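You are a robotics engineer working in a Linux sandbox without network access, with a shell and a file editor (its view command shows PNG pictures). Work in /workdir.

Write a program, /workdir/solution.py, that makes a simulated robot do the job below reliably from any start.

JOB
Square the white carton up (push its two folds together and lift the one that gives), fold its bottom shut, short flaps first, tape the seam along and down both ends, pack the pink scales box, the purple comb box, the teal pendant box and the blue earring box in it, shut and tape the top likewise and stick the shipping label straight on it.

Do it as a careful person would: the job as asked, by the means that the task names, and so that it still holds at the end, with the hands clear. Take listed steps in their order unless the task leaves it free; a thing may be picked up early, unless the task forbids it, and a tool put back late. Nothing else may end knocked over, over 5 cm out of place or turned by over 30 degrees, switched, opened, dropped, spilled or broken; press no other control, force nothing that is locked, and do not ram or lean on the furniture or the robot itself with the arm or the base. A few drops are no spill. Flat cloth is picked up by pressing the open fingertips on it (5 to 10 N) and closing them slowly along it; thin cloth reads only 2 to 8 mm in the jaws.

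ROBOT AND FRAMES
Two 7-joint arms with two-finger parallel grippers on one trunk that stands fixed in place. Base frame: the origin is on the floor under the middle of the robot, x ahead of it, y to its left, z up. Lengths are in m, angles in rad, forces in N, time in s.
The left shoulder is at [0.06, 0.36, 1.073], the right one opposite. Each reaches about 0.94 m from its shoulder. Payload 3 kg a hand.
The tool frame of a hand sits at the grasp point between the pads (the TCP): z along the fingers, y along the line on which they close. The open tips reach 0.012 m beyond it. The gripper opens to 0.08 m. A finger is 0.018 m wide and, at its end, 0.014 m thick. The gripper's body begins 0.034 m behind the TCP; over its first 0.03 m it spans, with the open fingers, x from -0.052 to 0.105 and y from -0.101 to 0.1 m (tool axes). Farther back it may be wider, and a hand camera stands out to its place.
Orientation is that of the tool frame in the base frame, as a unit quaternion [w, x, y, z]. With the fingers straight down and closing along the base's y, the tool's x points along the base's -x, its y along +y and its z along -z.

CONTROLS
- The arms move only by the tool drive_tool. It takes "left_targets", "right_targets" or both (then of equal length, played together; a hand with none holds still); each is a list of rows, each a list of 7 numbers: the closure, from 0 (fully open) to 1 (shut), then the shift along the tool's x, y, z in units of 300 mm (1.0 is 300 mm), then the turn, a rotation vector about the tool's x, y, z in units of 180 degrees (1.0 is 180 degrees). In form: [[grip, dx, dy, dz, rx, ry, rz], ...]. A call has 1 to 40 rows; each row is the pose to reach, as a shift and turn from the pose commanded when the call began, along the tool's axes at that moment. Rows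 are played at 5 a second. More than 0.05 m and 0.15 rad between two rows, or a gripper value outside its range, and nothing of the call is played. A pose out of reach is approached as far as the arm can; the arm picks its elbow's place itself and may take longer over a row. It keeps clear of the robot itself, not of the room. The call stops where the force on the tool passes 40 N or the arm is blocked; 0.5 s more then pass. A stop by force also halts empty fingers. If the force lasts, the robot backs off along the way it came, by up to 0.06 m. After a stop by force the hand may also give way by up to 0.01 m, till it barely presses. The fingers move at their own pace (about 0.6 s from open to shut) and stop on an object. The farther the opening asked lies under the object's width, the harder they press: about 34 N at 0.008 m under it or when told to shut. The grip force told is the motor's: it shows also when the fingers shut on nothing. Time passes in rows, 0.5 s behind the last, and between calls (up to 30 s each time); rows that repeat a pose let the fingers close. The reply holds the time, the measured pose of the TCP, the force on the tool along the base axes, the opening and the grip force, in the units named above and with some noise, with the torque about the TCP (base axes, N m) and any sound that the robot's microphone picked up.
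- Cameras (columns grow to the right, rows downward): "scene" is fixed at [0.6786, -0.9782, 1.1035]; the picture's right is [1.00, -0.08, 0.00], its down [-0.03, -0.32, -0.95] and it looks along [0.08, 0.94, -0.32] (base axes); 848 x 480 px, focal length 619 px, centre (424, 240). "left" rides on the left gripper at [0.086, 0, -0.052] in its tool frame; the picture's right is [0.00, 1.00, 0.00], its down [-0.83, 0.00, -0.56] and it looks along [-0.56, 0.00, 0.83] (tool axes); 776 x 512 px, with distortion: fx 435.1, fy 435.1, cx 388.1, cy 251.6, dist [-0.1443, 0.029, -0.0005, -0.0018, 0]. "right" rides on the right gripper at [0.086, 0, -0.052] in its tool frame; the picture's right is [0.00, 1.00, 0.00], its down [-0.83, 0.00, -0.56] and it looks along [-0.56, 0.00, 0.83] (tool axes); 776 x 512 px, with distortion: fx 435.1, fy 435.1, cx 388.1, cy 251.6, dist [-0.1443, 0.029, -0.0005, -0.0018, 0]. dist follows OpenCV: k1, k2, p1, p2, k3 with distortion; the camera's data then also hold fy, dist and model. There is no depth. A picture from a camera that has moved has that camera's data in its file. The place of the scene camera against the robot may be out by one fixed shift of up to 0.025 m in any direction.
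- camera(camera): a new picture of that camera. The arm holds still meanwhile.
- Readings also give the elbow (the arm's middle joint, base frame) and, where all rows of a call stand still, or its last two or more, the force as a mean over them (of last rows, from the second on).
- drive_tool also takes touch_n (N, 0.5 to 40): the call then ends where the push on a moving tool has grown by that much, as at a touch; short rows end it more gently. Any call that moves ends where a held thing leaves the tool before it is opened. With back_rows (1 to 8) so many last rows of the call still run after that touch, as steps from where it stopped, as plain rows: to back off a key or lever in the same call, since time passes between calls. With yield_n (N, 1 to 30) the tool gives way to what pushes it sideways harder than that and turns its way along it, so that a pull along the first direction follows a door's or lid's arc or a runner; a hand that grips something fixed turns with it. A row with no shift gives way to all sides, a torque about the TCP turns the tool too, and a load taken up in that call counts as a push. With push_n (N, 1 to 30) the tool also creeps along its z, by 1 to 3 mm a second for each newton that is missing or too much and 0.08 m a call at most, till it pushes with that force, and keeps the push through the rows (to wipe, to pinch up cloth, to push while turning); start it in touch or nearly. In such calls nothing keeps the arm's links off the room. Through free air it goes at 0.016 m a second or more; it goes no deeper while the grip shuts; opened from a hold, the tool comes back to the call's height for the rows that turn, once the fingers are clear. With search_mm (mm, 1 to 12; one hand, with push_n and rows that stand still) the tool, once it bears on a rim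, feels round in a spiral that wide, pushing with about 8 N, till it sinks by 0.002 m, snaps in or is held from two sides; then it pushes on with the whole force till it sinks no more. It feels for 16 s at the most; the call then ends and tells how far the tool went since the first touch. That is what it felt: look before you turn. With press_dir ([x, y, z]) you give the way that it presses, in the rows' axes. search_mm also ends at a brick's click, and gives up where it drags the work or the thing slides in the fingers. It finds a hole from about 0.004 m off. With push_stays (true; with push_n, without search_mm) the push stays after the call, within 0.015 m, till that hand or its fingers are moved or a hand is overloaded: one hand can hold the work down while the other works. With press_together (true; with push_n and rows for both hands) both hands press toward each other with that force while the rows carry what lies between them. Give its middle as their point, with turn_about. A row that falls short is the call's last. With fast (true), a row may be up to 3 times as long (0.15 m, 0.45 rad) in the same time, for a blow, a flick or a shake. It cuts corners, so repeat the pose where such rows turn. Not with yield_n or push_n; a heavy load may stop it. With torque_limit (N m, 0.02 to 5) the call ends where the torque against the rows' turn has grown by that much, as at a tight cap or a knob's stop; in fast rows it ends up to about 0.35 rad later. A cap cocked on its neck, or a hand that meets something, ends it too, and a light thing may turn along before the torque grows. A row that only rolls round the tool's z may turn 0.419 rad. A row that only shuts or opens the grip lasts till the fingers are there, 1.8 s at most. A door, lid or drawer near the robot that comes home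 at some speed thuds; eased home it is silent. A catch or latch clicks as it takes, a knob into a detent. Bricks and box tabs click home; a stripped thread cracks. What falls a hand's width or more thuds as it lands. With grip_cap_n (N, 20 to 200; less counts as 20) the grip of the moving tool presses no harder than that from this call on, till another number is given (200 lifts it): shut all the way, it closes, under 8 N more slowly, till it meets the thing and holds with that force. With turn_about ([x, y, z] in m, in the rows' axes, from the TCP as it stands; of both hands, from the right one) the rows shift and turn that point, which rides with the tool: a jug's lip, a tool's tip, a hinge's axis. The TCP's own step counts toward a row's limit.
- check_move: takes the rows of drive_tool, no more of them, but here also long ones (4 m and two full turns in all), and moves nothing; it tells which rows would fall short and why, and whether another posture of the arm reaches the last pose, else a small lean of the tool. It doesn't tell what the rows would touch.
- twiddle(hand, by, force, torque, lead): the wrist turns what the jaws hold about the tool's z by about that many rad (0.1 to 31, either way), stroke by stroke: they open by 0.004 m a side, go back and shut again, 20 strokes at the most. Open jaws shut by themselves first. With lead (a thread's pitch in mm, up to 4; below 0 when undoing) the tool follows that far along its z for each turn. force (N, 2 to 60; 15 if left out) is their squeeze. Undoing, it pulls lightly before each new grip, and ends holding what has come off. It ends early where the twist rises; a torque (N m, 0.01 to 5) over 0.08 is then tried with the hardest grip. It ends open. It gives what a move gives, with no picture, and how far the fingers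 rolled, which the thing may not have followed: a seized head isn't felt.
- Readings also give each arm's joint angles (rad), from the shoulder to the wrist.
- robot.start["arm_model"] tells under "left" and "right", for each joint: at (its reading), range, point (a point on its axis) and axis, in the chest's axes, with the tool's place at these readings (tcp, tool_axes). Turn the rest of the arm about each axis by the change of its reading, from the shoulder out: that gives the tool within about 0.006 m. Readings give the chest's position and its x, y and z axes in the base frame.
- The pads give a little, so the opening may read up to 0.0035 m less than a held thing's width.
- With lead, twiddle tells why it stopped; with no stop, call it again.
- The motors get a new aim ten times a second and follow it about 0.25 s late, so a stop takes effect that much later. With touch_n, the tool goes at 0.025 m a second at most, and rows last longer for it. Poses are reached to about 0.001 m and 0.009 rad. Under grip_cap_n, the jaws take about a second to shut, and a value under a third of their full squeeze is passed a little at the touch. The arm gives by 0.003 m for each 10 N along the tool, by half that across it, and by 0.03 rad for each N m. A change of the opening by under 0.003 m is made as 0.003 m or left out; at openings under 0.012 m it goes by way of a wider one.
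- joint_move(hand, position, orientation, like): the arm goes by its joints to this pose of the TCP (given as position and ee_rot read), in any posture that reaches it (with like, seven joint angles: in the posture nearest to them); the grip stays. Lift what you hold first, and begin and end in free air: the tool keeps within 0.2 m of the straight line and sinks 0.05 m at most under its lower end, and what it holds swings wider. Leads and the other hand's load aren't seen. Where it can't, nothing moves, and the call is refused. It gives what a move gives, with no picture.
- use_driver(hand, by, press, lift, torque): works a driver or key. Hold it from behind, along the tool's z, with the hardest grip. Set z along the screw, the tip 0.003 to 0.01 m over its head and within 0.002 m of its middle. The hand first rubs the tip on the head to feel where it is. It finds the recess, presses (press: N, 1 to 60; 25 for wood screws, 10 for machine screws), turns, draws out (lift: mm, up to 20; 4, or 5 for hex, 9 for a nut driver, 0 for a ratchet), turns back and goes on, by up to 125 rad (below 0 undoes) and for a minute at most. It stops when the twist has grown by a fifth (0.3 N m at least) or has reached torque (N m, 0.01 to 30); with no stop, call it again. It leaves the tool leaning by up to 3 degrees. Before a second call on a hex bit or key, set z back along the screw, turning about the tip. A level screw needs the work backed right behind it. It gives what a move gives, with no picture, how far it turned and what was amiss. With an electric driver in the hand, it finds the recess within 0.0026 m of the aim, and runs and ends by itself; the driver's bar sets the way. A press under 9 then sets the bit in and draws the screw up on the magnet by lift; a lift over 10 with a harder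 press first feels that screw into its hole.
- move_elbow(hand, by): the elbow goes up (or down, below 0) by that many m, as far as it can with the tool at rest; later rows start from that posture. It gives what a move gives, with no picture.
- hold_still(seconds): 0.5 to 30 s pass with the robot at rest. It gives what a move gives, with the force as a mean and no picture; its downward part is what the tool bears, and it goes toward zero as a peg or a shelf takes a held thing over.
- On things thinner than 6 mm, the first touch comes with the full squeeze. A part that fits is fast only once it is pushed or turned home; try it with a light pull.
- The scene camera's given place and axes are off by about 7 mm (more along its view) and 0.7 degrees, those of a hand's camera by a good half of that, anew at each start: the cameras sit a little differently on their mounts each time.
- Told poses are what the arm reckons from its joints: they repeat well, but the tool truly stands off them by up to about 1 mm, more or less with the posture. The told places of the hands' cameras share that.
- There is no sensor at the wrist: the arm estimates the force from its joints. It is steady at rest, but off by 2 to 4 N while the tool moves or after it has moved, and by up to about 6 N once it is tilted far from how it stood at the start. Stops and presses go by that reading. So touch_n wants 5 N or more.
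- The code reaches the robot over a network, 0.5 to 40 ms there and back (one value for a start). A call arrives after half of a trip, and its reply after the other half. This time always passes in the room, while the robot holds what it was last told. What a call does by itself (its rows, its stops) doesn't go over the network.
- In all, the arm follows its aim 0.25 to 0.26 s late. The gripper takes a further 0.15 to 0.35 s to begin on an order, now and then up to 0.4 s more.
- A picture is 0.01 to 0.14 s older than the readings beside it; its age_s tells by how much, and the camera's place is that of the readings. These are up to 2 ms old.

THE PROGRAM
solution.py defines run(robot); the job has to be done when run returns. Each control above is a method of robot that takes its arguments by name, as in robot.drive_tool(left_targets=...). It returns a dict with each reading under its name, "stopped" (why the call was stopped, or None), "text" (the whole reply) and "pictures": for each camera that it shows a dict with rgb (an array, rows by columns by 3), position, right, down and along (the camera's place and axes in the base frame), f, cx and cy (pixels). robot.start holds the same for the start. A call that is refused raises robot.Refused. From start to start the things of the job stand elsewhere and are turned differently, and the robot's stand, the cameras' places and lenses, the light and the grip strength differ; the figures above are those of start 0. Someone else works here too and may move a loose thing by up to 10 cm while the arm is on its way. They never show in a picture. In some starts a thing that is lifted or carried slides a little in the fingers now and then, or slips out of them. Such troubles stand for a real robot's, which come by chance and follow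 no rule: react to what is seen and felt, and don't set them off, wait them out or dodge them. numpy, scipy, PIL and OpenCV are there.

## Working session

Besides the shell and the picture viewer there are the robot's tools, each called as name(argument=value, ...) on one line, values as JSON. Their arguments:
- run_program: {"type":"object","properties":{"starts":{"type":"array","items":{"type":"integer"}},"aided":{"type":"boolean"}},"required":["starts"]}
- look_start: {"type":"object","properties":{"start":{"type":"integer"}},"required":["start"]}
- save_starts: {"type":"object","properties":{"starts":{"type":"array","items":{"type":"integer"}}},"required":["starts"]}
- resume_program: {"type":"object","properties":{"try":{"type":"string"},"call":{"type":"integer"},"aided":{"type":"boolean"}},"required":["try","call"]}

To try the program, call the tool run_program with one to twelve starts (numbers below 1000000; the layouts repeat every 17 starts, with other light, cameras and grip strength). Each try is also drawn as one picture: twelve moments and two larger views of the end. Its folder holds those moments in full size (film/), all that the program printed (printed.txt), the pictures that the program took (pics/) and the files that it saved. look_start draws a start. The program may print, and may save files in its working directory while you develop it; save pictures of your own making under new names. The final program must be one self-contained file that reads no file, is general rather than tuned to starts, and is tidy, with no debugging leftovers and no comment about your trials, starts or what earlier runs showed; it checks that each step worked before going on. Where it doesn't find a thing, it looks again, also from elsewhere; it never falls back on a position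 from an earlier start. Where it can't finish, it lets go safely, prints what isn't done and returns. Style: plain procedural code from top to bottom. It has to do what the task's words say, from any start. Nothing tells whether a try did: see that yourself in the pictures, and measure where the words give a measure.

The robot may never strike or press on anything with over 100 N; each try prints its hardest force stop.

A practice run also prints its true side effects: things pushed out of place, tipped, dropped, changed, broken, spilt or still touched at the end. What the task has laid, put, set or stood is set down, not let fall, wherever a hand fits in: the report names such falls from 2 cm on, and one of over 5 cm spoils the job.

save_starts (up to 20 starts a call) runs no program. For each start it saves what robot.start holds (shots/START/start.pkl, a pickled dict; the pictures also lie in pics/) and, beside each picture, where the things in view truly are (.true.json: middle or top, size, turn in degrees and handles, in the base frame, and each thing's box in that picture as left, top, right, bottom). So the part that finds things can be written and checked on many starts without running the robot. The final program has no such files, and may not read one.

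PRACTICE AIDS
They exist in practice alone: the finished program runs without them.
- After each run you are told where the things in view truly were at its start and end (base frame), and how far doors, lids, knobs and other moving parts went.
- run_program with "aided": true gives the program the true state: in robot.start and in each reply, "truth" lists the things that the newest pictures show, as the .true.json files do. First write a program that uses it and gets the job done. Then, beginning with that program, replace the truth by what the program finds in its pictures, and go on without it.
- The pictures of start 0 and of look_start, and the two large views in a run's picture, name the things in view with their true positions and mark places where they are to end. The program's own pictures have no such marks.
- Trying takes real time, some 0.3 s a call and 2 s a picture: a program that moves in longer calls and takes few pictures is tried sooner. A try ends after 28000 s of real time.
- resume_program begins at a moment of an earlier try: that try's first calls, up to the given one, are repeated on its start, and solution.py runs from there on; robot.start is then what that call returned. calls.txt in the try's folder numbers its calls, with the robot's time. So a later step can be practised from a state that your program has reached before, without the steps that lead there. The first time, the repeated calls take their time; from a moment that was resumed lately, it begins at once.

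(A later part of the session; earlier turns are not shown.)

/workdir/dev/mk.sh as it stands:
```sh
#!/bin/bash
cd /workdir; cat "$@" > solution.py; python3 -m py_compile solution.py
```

```bash
cd /workdir; ls; ls src dev; wc -l src/*.py
```

```text
__pycache__
ck.pkl
dev
log.txt
pics
runs
shots
solution.py
src
start0
dev:
a.jpg
a.png
b.jpg
cal.pkl
chk2d.py
ck.pkl
col.py
dbg.py
el.py
exp_label.py
fake.py
guns.pkl
hooks.py
k1.py
kin.py
last.sh
lay.py
layouts.py
lib0.py
log.txt
m.jpg
m1.jpg
m_left0.jpg
m_left1.jpg
m_right0.jpg
m_right1.jpg
m_scene0.jpg
m_scene1.jpg
mk.sh
mont.py
mounts.pkl
p.py
p_flip.py
p_look.py
p_look2.py
p_sq.py
plan.py
q.py
q2.py
s1.py
s2.py
s3.py
s4.py
s5.py
s6.py
s7.py
s8.py
show.sh
sub.py
t.py
t1.py
tools.py
top.py
tr.sh
vt.py
x.py

src:
a_geo.py
b_move.py
c_vis.py
d_things.py
e_boxes.py
f_carton.py
g_tape.py
h_run.py
mk.sh
   89 src/a_geo.py
  117 src/b_move.py
  158 src/c_vis.py
  150 src/d_things.py
  180 src/e_boxes.py
  220 src/f_carton.py
  263 src/g_tape.py
   40 src/h_run.py
 1217 total
```

```bash
cd /workdir; cat src/a_geo.py src/b_move.py
```

```text
"""Squares a flat carton up, shuts and tapes its bottom, packs four boxes, shuts and tapes its top and labels it.

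Lengths are in m and forces in N; angles are in degrees unless said otherwise. Poses are 4 x 4 matrices.
"""
import cv2
import numpy as np
from scipy.ndimage import map_coordinates
from scipy.optimize import minimize
from scipy.spatial.transform import Rotation

X, Y, Z = np.eye(3)
inv = np.linalg.inv
norm = np.linalg.norm


class Trouble(Exception):
    """A step did not go as it should."""


class Slipped(Trouble):
    """What a hand held has left its fingers."""


# ---------------------------------------------------------------- geometry

def unit(v):
    return np.asarray(v, float) / norm(v)


def rot(axis, degrees):
    return Rotation.from_rotvec(unit(axis) * np.radians(degrees)).as_matrix()


def pose(p, R=np.eye(3)):
    T = np.eye(4)
    T[:3, :3], T[:3, 3] = R, p
    return T


def placed(x, y, z, yaw=0.0):
    return pose([x, y, z], rot(Z, yaw))


def raised(T, height):
    return pose(height * Z) @ T


def at_height(T, height):
    return raised(T, height - T[2, 3])


def yaw_of(T):
    return np.degrees(np.arctan2(T[1, 0], T[0, 0]))


def apply(T, points):
    return np.asarray(points, float) @ T[:3, :3].T + T[:3, 3]


def between(A, B, share):
    turn = Rotation.from_matrix(A[:3, :3].T @ B[:3, :3]).as_rotvec()
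    return pose(A[:3, 3] + share * (B[:3, 3] - A[:3, 3]), A[:3, :3] @ Rotation.from_rotvec(share * turn).as_matrix())


def close(A, B, distance, angle):
    turn = Rotation.from_matrix(A[:3, :3].T @ B[:3, :3]).magnitude()
    return norm(A[:3, 3] - B[:3, 3]) < distance and np.degrees(turn) < angle


def axes(yaw=0.0, lean=0.0):
    """Tool axes: fingers down and camera toward the robot, turned by yaw, the fingers leant to the camera's side."""
    return rot(Z, yaw) @ rot(Y, 180 + lean)


def tips(point, R, spot=(0, 0, 0.012)):
    """The tool pose with axes R that puts a spot of the fingers (in tool axes) on a point."""
    return pose(np.asarray(point) - R @ spot, R)


def to_numbers(T):
    """A tool pose as place, tilt from straight down and yaw (rad). Straight lines in these never wind the wrist up."""
    tilt = np.cross(-Z, T[:3, 2])
    tilt *= np.arccos(np.clip(-T[2, 2], -1, 1)) / max(norm(tilt), 1e-9)
    yaw = np.radians(yaw_of(Rotation.from_rotvec(-tilt).as_matrix() @ T[:3, :3] @ axes()))
    return np.r_[T[:3, 3], tilt[:2], (yaw + 3.6) % (2 * np.pi) - 3.6]


def to_pose(numbers):
    return pose(numbers[:3], Rotation.from_rotvec([*numbers[3:5], 0]).as_matrix() @ axes(np.degrees(numbers[5])))


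# ---------------------------------------------------------------- moving

HANDS = ("left", "right")
SIDE = {"left": 1, "right": -1}
ELBOW_IN = [0.95, 0.75, -1.05, 1.9, 1.4, 1.6, 1.2]  # the left arm's joint angles (rad) with the elbow turned inward
latest = {}  # the robot, and the newest of its readings
aims = {}  # the pose last asked of each hand
jaws = {}  # the opening last asked of each hand
sounds = []  # what the microphone has picked up


def ask(control, **arguments):
    try:
        latest.update(getattr(latest["robot"], control)(**arguments))
    except latest["robot"].Refused as refusal:
        raise Trouble(f"the robot refused a move: {refusal}") from None
    for line in latest["text"].splitlines():
        if line.startswith("heard"):
            sounds.extend(line.replace(",", " ").split()[1:])


def tool(hand):
    w, x, y, z = latest[hand + "_ee_rot"]
    return pose(latest[hand + "_position"], Rotation.from_quat([x, y, z, w]).as_matrix())


def force(hand):
    return np.array(latest[hand + "_contact_force"])


def width(hand):
    return latest[hand + "_grip_width"]


def row(hand, T):
    change = inv(aims[hand]) @ T
    turn = Rotation.from_matrix(change[:3, :3]).as_rotvec()
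    return np.r_[1 - jaws[hand] / 0.08, change[:3, 3] / 0.3, turn / np.pi].tolist()


def drive(paths, **options):
    """Plays one list of poses for each hand. Returns True if it ended at a touch that was asked for."""
    for first in range(0, max(map(len, paths.values())), 40):
        part = {hand: path[first:first + 40] for hand, path in paths.items()}
        ask("drive_tool", **{hand + "_targets": [row(hand, T) for T in path] for hand, path in part.items()}, **options)
        stop, short = latest["stopped"], "out of reach" in latest["text"]
        for hand, path in part.items():
            aims[hand] = tool(hand) if stop or short else path[-1]
        if stop and "as much as was asked" in latest["text"]:
            return True
        if stop and "left the tool" in stop:
            raise Slipped("a held thing slipped out of the fingers")
        if stop or (short and not all(close(aims[hand], path[-1], 0.015, 4) for hand, path in part.items())):
            raise Trouble(f"the arm stopped: {stop or 'a pose is out of reach'}")
    return False


def move(left=None, right=None, step=0.04, turn=0.13, rest=0, **options):
    """Takes the hands through a pose or a list of poses, by at most step (m) and turn (rad) a row."""
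    goals = {hand: [to_numbers(T) for T in [aims[hand], *np.reshape(goal, (-1, 4, 4))]]
             for hand, goal in zip(HANDS, (left, right)) if goal is not None}
    paths = {hand: [] for hand in goals}
    for k in range(1, max(map(len, goals.values()))):
        legs = {hand: (way[min(k, len(way)) - 1], way[min(k, len(way) - 1)]) for hand, way in goals.items()}
        rows = max(max(norm((b - a)[:3]) / step, (norm((b - a)[3:5]) + abs(b - a)[5]) / turn) for a, b in legs.values())
        for hand, (a, b) in legs.items():
            paths[hand] += [to_pose(q) for q in np.linspace(a, b, int(rows + 1.999) + (rows < 0.001))[1:]]
    return drive({hand: path + path[-1:] * rest for hand, path in paths.items()}, **options)


def move_both(pairs, **options):
    return move([pair[0] for pair in pairs], [pair[1] for pair in pairs], **options)


def grip(left=None, right=None, **options):
    openings = {hand: opening for hand, opening in zip(HANDS, (left, right)) if opening is not None}
    jaws.update(openings)
    drive({hand: [aims[hand]] for hand in openings}, **options)


def settle(hand):
    """In free air, takes out what the arm's aim has drifted by at stops."""
    goal = aims[hand]
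    if not close(goal, tool(hand), 0.0012, 0.6):
        aims[hand] = tool(hand)
        move(**{hand: goal}, rest=1)


def tuck_elbow(goal):
    """Takes the left hand high above a goal in a posture that keeps the elbow inward, off the room's wall."""
    if latest["left_elbow"][1] > 0.3 or not close(aims["left"], goal, 0.25, 45):
        move(left=at_height(aims["left"], max(1.08, aims["left"][2, 3])))
        T = at_height(goal, 1.08)
        x, y, z, w = Rotation.from_matrix(T[:3, :3]).as_quat()
        ask("joint_move", hand="left", position=T[:3, 3].tolist(), orientation=[w, x, y, z], like=ELBOW_IN)
        aims["left"] = tool("left")


def travel(height, **goals):
    """Takes hands up to a height, across and down to their goals in free air."""
    move(**{hand: [at_height(T, max(height, T[2, 3])) for T in (aims[hand], goal)] + [goal]
            for hand, goal in goals.items()}, rest=1)
    for hand in goals:
        settle(hand)


def park(*hands):
    """Lifts hands clear of everything and takes them to their own side."""
    for hand in hands:
        travel(1.08, **{hand: pose([0.58, 0.35 * SIDE[hand] - 0.13, 1.08], axes())})


def reachable(hand, T):
    shoulder = latest["chest position"] + np.array([0.06, 0.36 * SIDE[hand], 0])
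    return norm(apply(T, [0, 0, -0.21]) - shoulder) < 0.795
```

```bash
cd /workdir; cat src/g_tape.py src/h_run.py; cat dev/x.py; cat src/mk.sh
```

```text
# ---------------------------------------------------------------- taping

GRIP = pose([-0.047, -0.0165, 0], axes(0, -7))  # the right tool in the gun's frame; the camera backs the handle
ROLLER = pose([0.1425, -0.0515, 0])
END = 0.1235  # from the carton's middle to an end wall


def see_handle():
    """The line of the gripped handle as a frame in the tool's, judged by how wide it looks, and where the gun's plate ends."""
    view = look("right")
    patches = cv2.connectedComponents(np.uint8(view["teal"] > 0.5))[1]
    widths = (patches == patches[250, 388]).sum(1)
    plate = (view["yellow"][330:, 430:560] < cameras["right"]["yellow"] - 0.7).sum(1) > 5
    tail, front, edge = (CAMERA[:3, :3] @ [0, (v - view["cy"]) / view["fy"], 1] for v in (160, 330, 330 + np.argmax([*plate, True])))
    tail, front = tail * view["f"] * 0.02 / widths[150:170].mean(), front * view["f"] * 0.02 / widths[320:340].mean()
    along = unit(front - tail)
    up = np.cross(along, Y)
    line = pose(CAMERA[:3, 3] + front - (CAMERA[:3, 3] + front) @ along * along, np.column_stack([along, Y, up]))
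    return line, (CAMERA[:3, 3] + edge * (front @ up - 0.04) / (edge @ up)) @ along


def take_gun():
    """Grasps the tape gun by its handle."""
    grip(right=0.05, grip_cap_n=200)
    locate("gun", "right")
    for _ in range(5):
        if hover("gun", "right", raised(things["gun"] @ pose(0.035 * X) @ GRIP, 0.12), 0.9):
            before = things["gun"]
            if not hover("gun", "right", raised(before @ GRIP, 0.055), 0.82):
                continue
            things["gun"] = before
            if not move(right=before @ GRIP, step=0.005, rest=2, touch_n=8):
                grip(right=0)
                if abs(width("right") - 0.022) < 0.004:
                    return
                grip(right=0.05)
            locate("gun", "right")
    raise Trouble("the tape gun could not be grasped")


def put_gun_back(home):
    G = home @ GRIP
    move(right=[at_height(aims["right"], TABLE + 0.055), raised(G, 0.026)], step=0.02, turn=0.08, rest=2)
    move(right=raised(G, -0.004), step=0.002, touch_n=5)
    grip(right=0.05)
    things["gun"] = home
    move(right=raised(G, 0.2))


def tipped_up(pitch):
    """The right tool's pose beside the carton with the gun nose down, just over the table, where a slip does no harm."""
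    G = pose([0.74, -0.48 + pitch / 2000, 0], rot(Z, -80 - pitch / 9) @ rot(Y, pitch))
    return raised(G, TABLE + 0.022 - apply(G, cloud(solids["gun"], 1))[:, 2].min()) @ GRIP


def rolling(S, x, z, slant, y=0.0):
    """The gun's pose with its roller at a point of S, slanting back from upright."""
    return S @ pose([x, y, z], np.column_stack([-Z, X, -Y]) @ rot(Z, slant)) @ inv(ROLLER)


def on_both_flaps(S, z):
    return S @ tips([-0.07, 0, z], axes(0, -25), (0.009, 0, 0.012))


def hold_flaps(S):
    grip(left=0.064)
    travel(S[2, 3] + 0.13, left=on_both_flaps(S, 0.09))
    move(left=on_both_flaps(S, 0.004), step=0.006)
    move(left=on_both_flaps(S, -0.003), step=0.002, rest=2)


def bring_gun(S):
    """Takes the grasped gun behind the carton. Returns the tool's pose in the gun's frame, and whether the gun has slid."""
    grasped, plate_before = see_handle()
    move(right=raised(aims["right"], 0.025), step=0.01)
    move(right=[tipped_up(pitch) for pitch in range(0, 91, 10)], step=0.02, turn=0.09)
    move(right=[rolling(S, END + 0.022, TABLE + 0.05 - S[2, 3], 4, y) @ GRIP for y in (-0.16, 0)], step=0.03, rest=2)
    line, plate = see_handle()
    return GRIP @ grasped @ inv(line), plate > min(plate_before, 0.018) + 0.011 or norm((line - grasped)[:3, 3]) > 0.014


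def withdraw_gun():
    """Takes the gun off the carton, out to its side and down flat."""
    T = aims["right"] @ pose(0.025 * X)
    move(right=[T, pose(-0.145 * Y) @ T, tipped_up(90)], turn=0.11)
    move(right=[tipped_up(pitch) for pitch in range(80, -1, -10)], step=0.02, turn=0.09)


def lay_tape(S, hold):
    """Rolls tape up the far end, along the seam and down the near end, and cuts it. S: the middle of the shut flaps."""
    def on_left_flap(y, z):
        return S @ tips([0, y, z], axes(-90, -35), (0.009, 0, 0.012))

    def roll(*points, step=0.004):
        """Takes the roller through points (x, z, slant). Returns what was heard on the way."""
        sounds.clear()
        move(right=[rolling(S, *point) @ hold for point in points], step=step, rest=2)
        if abs(force("right")[0]) > 14:
            raise Trouble("the gun catches on the carton")
        return set(sounds)

    def bear(x, z, slant, toward, free):
        """Advances the roller (toward: x, z) till it presses. free is the force in free air. Returns where it is then."""
        for advance in np.arange(0, 0.015, 0.002):
            spot = np.array([x, z]) + advance * np.array(toward)
            roll((*spot, slant), step=0.002)
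            if (free - force("right"))[::2] @ toward > 4.5:
                return spot
        raise Trouble("the gun's roller does not meet the carton")

    roll((END + 0.022, -0.05, 4), step=0.02)
    settle("right")
    free = force("right")
    for depth in np.arange(0.004, 0.03, 0.004):  # a weak grip yields, so each try is deeper, brisker and more upright
        x, slant = END + 0.011 - depth, 5 - 300 * depth
        roll((END + 0.02, -0.05, slant), step=0.01)
        if "rip" in roll((x, -0.05, slant), step=2 * depth):
            break
    else:
        raise Trouble("the tape does not take on the far end")
    x -= 0.002
    roll((x, -0.003, slant))
    roll(*[(min(x, END - 0.006 + 0.011 * heading(a)[0]), 0.011 * heading(a)[1] - 0.002, slant + (15 - slant) * a / 90)
           for a in (20, 40, 60, 75, 90)])
    _, z = bear(END - 0.012, 0.009, 15, (0, -1), free)
    roll((0.07, z, 15))

    move(left=[on_both_flaps(S, 0.02), pose([0, 0.16, 0.03]) @ on_both_flaps(S, 0.02)], step=0.02)
    grip(left=0.08)
    move(left=[on_left_flap(0.12, 0.06), on_left_flap(0.062, 0.01)])
    move(left=on_left_flap(0.062, -0.008), step=0.002, rest=2)
    for x, slant in ((0, 35), (-0.06, 42), (0.003 - END, 48)):
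        roll((x, z, slant), step=0.006)
        if x > -0.1:
            _, z = bear(x, z, slant, (0, -1), free)

    roll(*[(x - END, z, 54) for x, z in ((-0.003, 0.007), (-0.008, 0.003), (-0.012, -0.003), (-0.014, -0.008))], step=0.002)
    x, _ = bear(-0.006 - END, -0.008, 56, (1, 0), force("right"))
    roll((x, -0.06, 56))
    for slant in (45, 40, 35, 30):
        if "snap" in roll((x - 0.003, -0.06, slant), step=0.008):
            break


def seam_taped(S):
    """Looks whether tape runs all along the seam and down the near end."""
    travel(S[2, 3] + 0.17, left=S @ pose([-0.12, 0, 0.17], axes()))
    view = look("left")
    park("left")
    seam = [[x, y, 0] for x in np.linspace(-0.115, 0.115, 24) for y in (-0.008, 0.008)]
    end = [[-END, y, z] for z in np.linspace(-0.04, -0.01, 4) for y in (-0.008, 0.008)]
    return all(np.nanmean(sample(view, "brown", apply(S, spots))) > 0.8 for spots in (seam, end))


def recover_gun(home):
    """Finds the gun after it has slipped from the fingers, and lays it where it belongs."""
    for _ in range(4):
        things["gun"] = placed(*(aims["right"] @ inv(GRIP))[:2, 3], TABLE + 0.029)
        grip(right=0.05)
        park("left", "right")
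        locate("gun", "right", 1.08)
        take_gun()
        try:
            return put_gun_back(home)
        except Slipped:
            continue
    raise Trouble("the tape gun keeps slipping")


def tape_seam(stage):
    shape_carton(stage, things["carton"])
    S, home = raised(true_up(stage), 0.0535), None
    for attempt in range(7):
        hold_flaps(S)
        take_gun()
        home = things["gun"] if home is None else home
        try:
            hold, slid = bring_gun(S)
            try:
                if not slid or attempt > 1:
                    lay_tape(S, hold)
            except Slipped:
                raise
            except Trouble as trouble:
                print(f"Taping once more, because {trouble}.")
            withdraw_gun()
            put_gun_back(home)
        except Slipped:
            recover_gun(home)
        park("left")
        S = raised(true_up(stage), 0.0535)
        if seam_taped(S):
            return
    raise Trouble("the seam could not be taped")


# ---------------------------------------------------------------- the label

def pinching(L, ahead, z, pitch):
    """The left tool's pose with the jaws one above the other, pointing along L's x and pitch degrees down."""
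    return L @ tips([ahead, 0, z], rot(Y, pitch - 90) @ axes(-90))


def peel_label():
    """Pinches the end of the label that overhangs the feeder and lifts the label off."""
    for _ in range(5):
        grip(left=0.04, grip_cap_n=200)
        locate("label", "left")
        if not hover("label", "left", things["label"] @ pose([-0.05, 0, 0.09], axes(0, -25)), 0.93):
            continue
        E = things["label"] @ pose(-0.057 * X)
        travel(0.93, left=pinching(E, -0.04, 0.12, 45))
        move(left=pinching(E, -0.015, 0.03, 45), rest=1)
        move(left=pinching(E, 0.016, 0, 45), step=0.004, rest=2, touch_n=8)
        grip(left=0.02)
        move(left=pinching(E, 0.021, 0.017, 45), step=0.004, rest=2)
        grip(left=0)
        move(left=[pinching(E, ahead, z, 45) for ahead, z in ((0.025, 0.035), (0.033, 0.06), (0.033, 0.14))], step=0.008, rest=2)
        if np.nanmean(sample(look("left"), "paper", apply(E, cloud([([0.04, -0.03, 0], [0.07, 0.03, 0])])))) < 0.4:
            return
    raise Trouble("the label does not come off the feeder")


def label_stuck(L):
    """Looks from above for the label's print at L."""
    travel(1.0, left=L @ pose([-0.03, 0, 0.12], axes()))
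    light = sample(look("left"), "light", apply(L, cloud([([-0.055, -0.03, 0], [0.055, 0.03, 0])], 0.001)))
    return np.mean(light < np.nanmedian(light) - 0.3) > 0.03


def stick_label():
    shape_carton("shut", things["carton"])
    L = locate_carton() @ pose([0, 0.0445, 0.0535])

    def thumb(x, y, z):
        return L @ tips([x, y, z], axes(-90, 55), (-0.009, 0, 0.012))

    peel_label()
    move(left=pinching(L, 0.012, 0.11, 55), step=0.02, rest=3)
    settle("left")
    move(left=[pinching(L, ahead, z, 55) for ahead, z in ((0.012, 0.087), (0.005, 0.075), (-0.006, 0.06), (-0.018, 0.045),
                                                         (-0.027, 0.03), (-0.031, 0.02))], step=0.005, rest=2)
    grip(right=0.05)
    move(right=thumb(0.07, -0.15, 0.1))
    move(right=thumb(0.07, -0.005, 0.02), step=0.02, rest=2)
    move(right=thumb(0.07, -0.005, -0.005), step=0.003, rest=2)
    grip(left=0.012)
    move(left=[pinching(L, ahead, z, 55) for ahead, z in ((-0.04, 0.018), (-0.06, 0.018), (-0.07, 0.02), (-0.09, 0.06))], step=0.003)
    move(left=pose([0, 0.25, 0.08]) @ aims["left"])
    move(right=thumb(0.07, -0.005, 0.02), step=0.01)
    grip(right=0.024)
    for x in (0.019, -0.019):
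        move(right=thumb(x, -0.005, 0.02), step=0.01)
        move(right=thumb(x, -0.005, -0.005), step=0.003, rest=3)
        move(right=thumb(x, -0.005, 0.02), step=0.01)
    move(right=thumb(0, -0.25, 0.12))
    park("right")
    stuck = label_stuck(L)
    park("left")
    if not stuck:
        raise Trouble("the label is not on the carton")


# ---------------------------------------------------------------- the job

STEPS = [("find the things", survey),
         ("square the carton up", square_up),
         ("fold the bottom shut", lambda: fold_flaps("standing")),
         ("tape the bottom", lambda: tape_seam("bottom up")),
         ("turn the carton over", turn_over),
         ("pack the boxes", pack_boxes),
         ("fold the top shut", lambda: fold_flaps("open")),
         ("tape the top", lambda: tape_seam("shut")),
         ("stick the label on", stick_label)]


def let_go():
    """Sets down what a hand still holds, and lifts both hands clear."""
    for hand in HANDS:
        try:
            if jaws[hand] == 0 and width(hand) > 0.01:
                move(**{hand: at_height(aims[hand], TABLE + 0.02)}, step=0.005, touch_n=6)
                grip(**{hand: width(hand) + 0.015})
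            move(**{hand: aims[hand] @ pose(-0.04 * Z)}, step=0.01)
            park(hand)
        except Trouble as trouble:
            print(f"The {hand} hand is not clear, because {trouble}.")


def run(robot):
    latest.update(robot.start, robot=robot)
    for hand in HANDS:
        aims[hand], jaws[hand] = tool(hand), 0.08
    for number, (_, step) in enumerate(STEPS):
        try:
            step()
        except Trouble as trouble:
            let_go()
            print(f"Stopped because {trouble}. Not done: {', '.join(name for name, _ in STEPS[number:])}.")
            return
    print("The carton is packed, taped and labelled.")
def run(robot):
    latest.update(robot.start, robot=robot)
    for hand in HANDS: aims[hand] = tool(hand)
    jaws.update(left=0.064, right=0); aims["left"][2,3] -= 0.003
    S = placed(0.6435, -0.1424, 0.9295, 1.4)
    hold = inv(rolling(S, END + 0.022, -0.055, 4)) @ tool("right")
    def roll(*points, step=0.004):
        sounds.clear()
        move(right=[rolling(S, *point) @ hold for point in points], step=step, rest=2)
        g = D["T"].get("teal tape gun"); a = None
        if g: d = np.subtract(g["handles"][0], g["centre"]); a = round(np.degrees(np.arctan2(-d[0], d[2])) - 10.5, 1)
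        log("      S", np.round(points[-1], 3).tolist(), a, latest["right_contact_force"][::2], latest["right_wrist_torque"][1], latest["right_grip_width"], sounds)
        return set(sounds)
    def on_left_flap(y, z):
        return S @ tips([0, y, z], axes(-90, -35), (0.009, 0, 0.012))
    def tap(x, z, slant, toward, depth, back=0.025):
        roll((x - toward * back, z, slant), step=0.01)
        sounds.clear()
        drive({"right": [rolling(S, x + toward * d, z, slant) @ hold for d in (depth, 0.004, 0.004)]}, fast=True)
        log("      S tap", z, depth, back, sounds); return "rip" in sounds
    roll((END + 0.022, -0.05, 2), step=0.02)
    for back, depth in ((0.02, 0.015), (0.03, 0.02), (0.04, 0.025), (0.05, 0.03)):
        if tap(END + 0.010, -0.05, 2, -1, depth, back): break
    for z in (-0.028, -0.006): tap(END + 0.010, z, 2, -1, depth, back)
    x = END + 0.005
    roll(*[(min(x, END - 0.006 + 0.011 * heading(a)[0]), 0.011 * heading(a)[1] - 0.002, 4 + a / 8) for a in (20, 40, 60, 75, 90)])
    z = 0.007
    roll((END - 0.012, z, 15)); roll((0.07, z, 15))
    move(left=[on_both_flaps(S, 0.02), pose([0, 0.16, 0.03]) @ on_both_flaps(S, 0.02)], step=0.02)
    grip(left=0.08)
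    move(left=[on_left_flap(0.12, 0.06), on_left_flap(0.062, 0.01)])
    move(left=on_left_flap(0.062, -0.008), step=0.002, rest=2)
    for x, slant in ((0, 35), (-0.06, 42), (0.003 - END, 48)): roll((x, z - 0.001, slant), step=0.006)
    roll(*[(x - END, z, 54) for x, z in ((-0.003, 0.007), (-0.008, 0.003), (-0.012, -0.003), (-0.014, -0.008))], step=0.002)
    for z in (-0.008, -0.034, -0.06):
        for _ in range(3):
            if tap(-END - 0.011, z, 56, 1, depth, 0.015): break
    roll((-END - 0.02, -0.06, 45)); roll((-END - 0.02, -0.06, 40))
    for x in (-0.012, -0.008, -0.004, 0):
        if "snap" in roll((x - END, -0.06, 40), step=0.004): break
    withdraw_gun(); put_gun_back(placed(0.767, -0.590, 0.769, 22)); snap("scene", "b")
    travel(1.1, left=S @ pose([-0.12, 0, 0.17], axes())); snap("left", "c")
    travel(1.1, left=S @ pose([0.03, 0.15, 0.07], axes(150 - 90, 60))); snap("left", "d")
#!/bin/bash
# mk.sh: final build. mk.sh dev [LAST] [extra.py]: with hooks
cd /workdir; cat src/[a-h]_*.py > solution.py
if [ "$1" = dev ]; then cat dev/hooks.py >> solution.py; echo "LAST, SCENE = ${2:-99}, True" >> solution.py; [ -n "$3" ] && cat $3 >> solution.py; fi
python3 -c "import solution" && wc -l solution.py
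```

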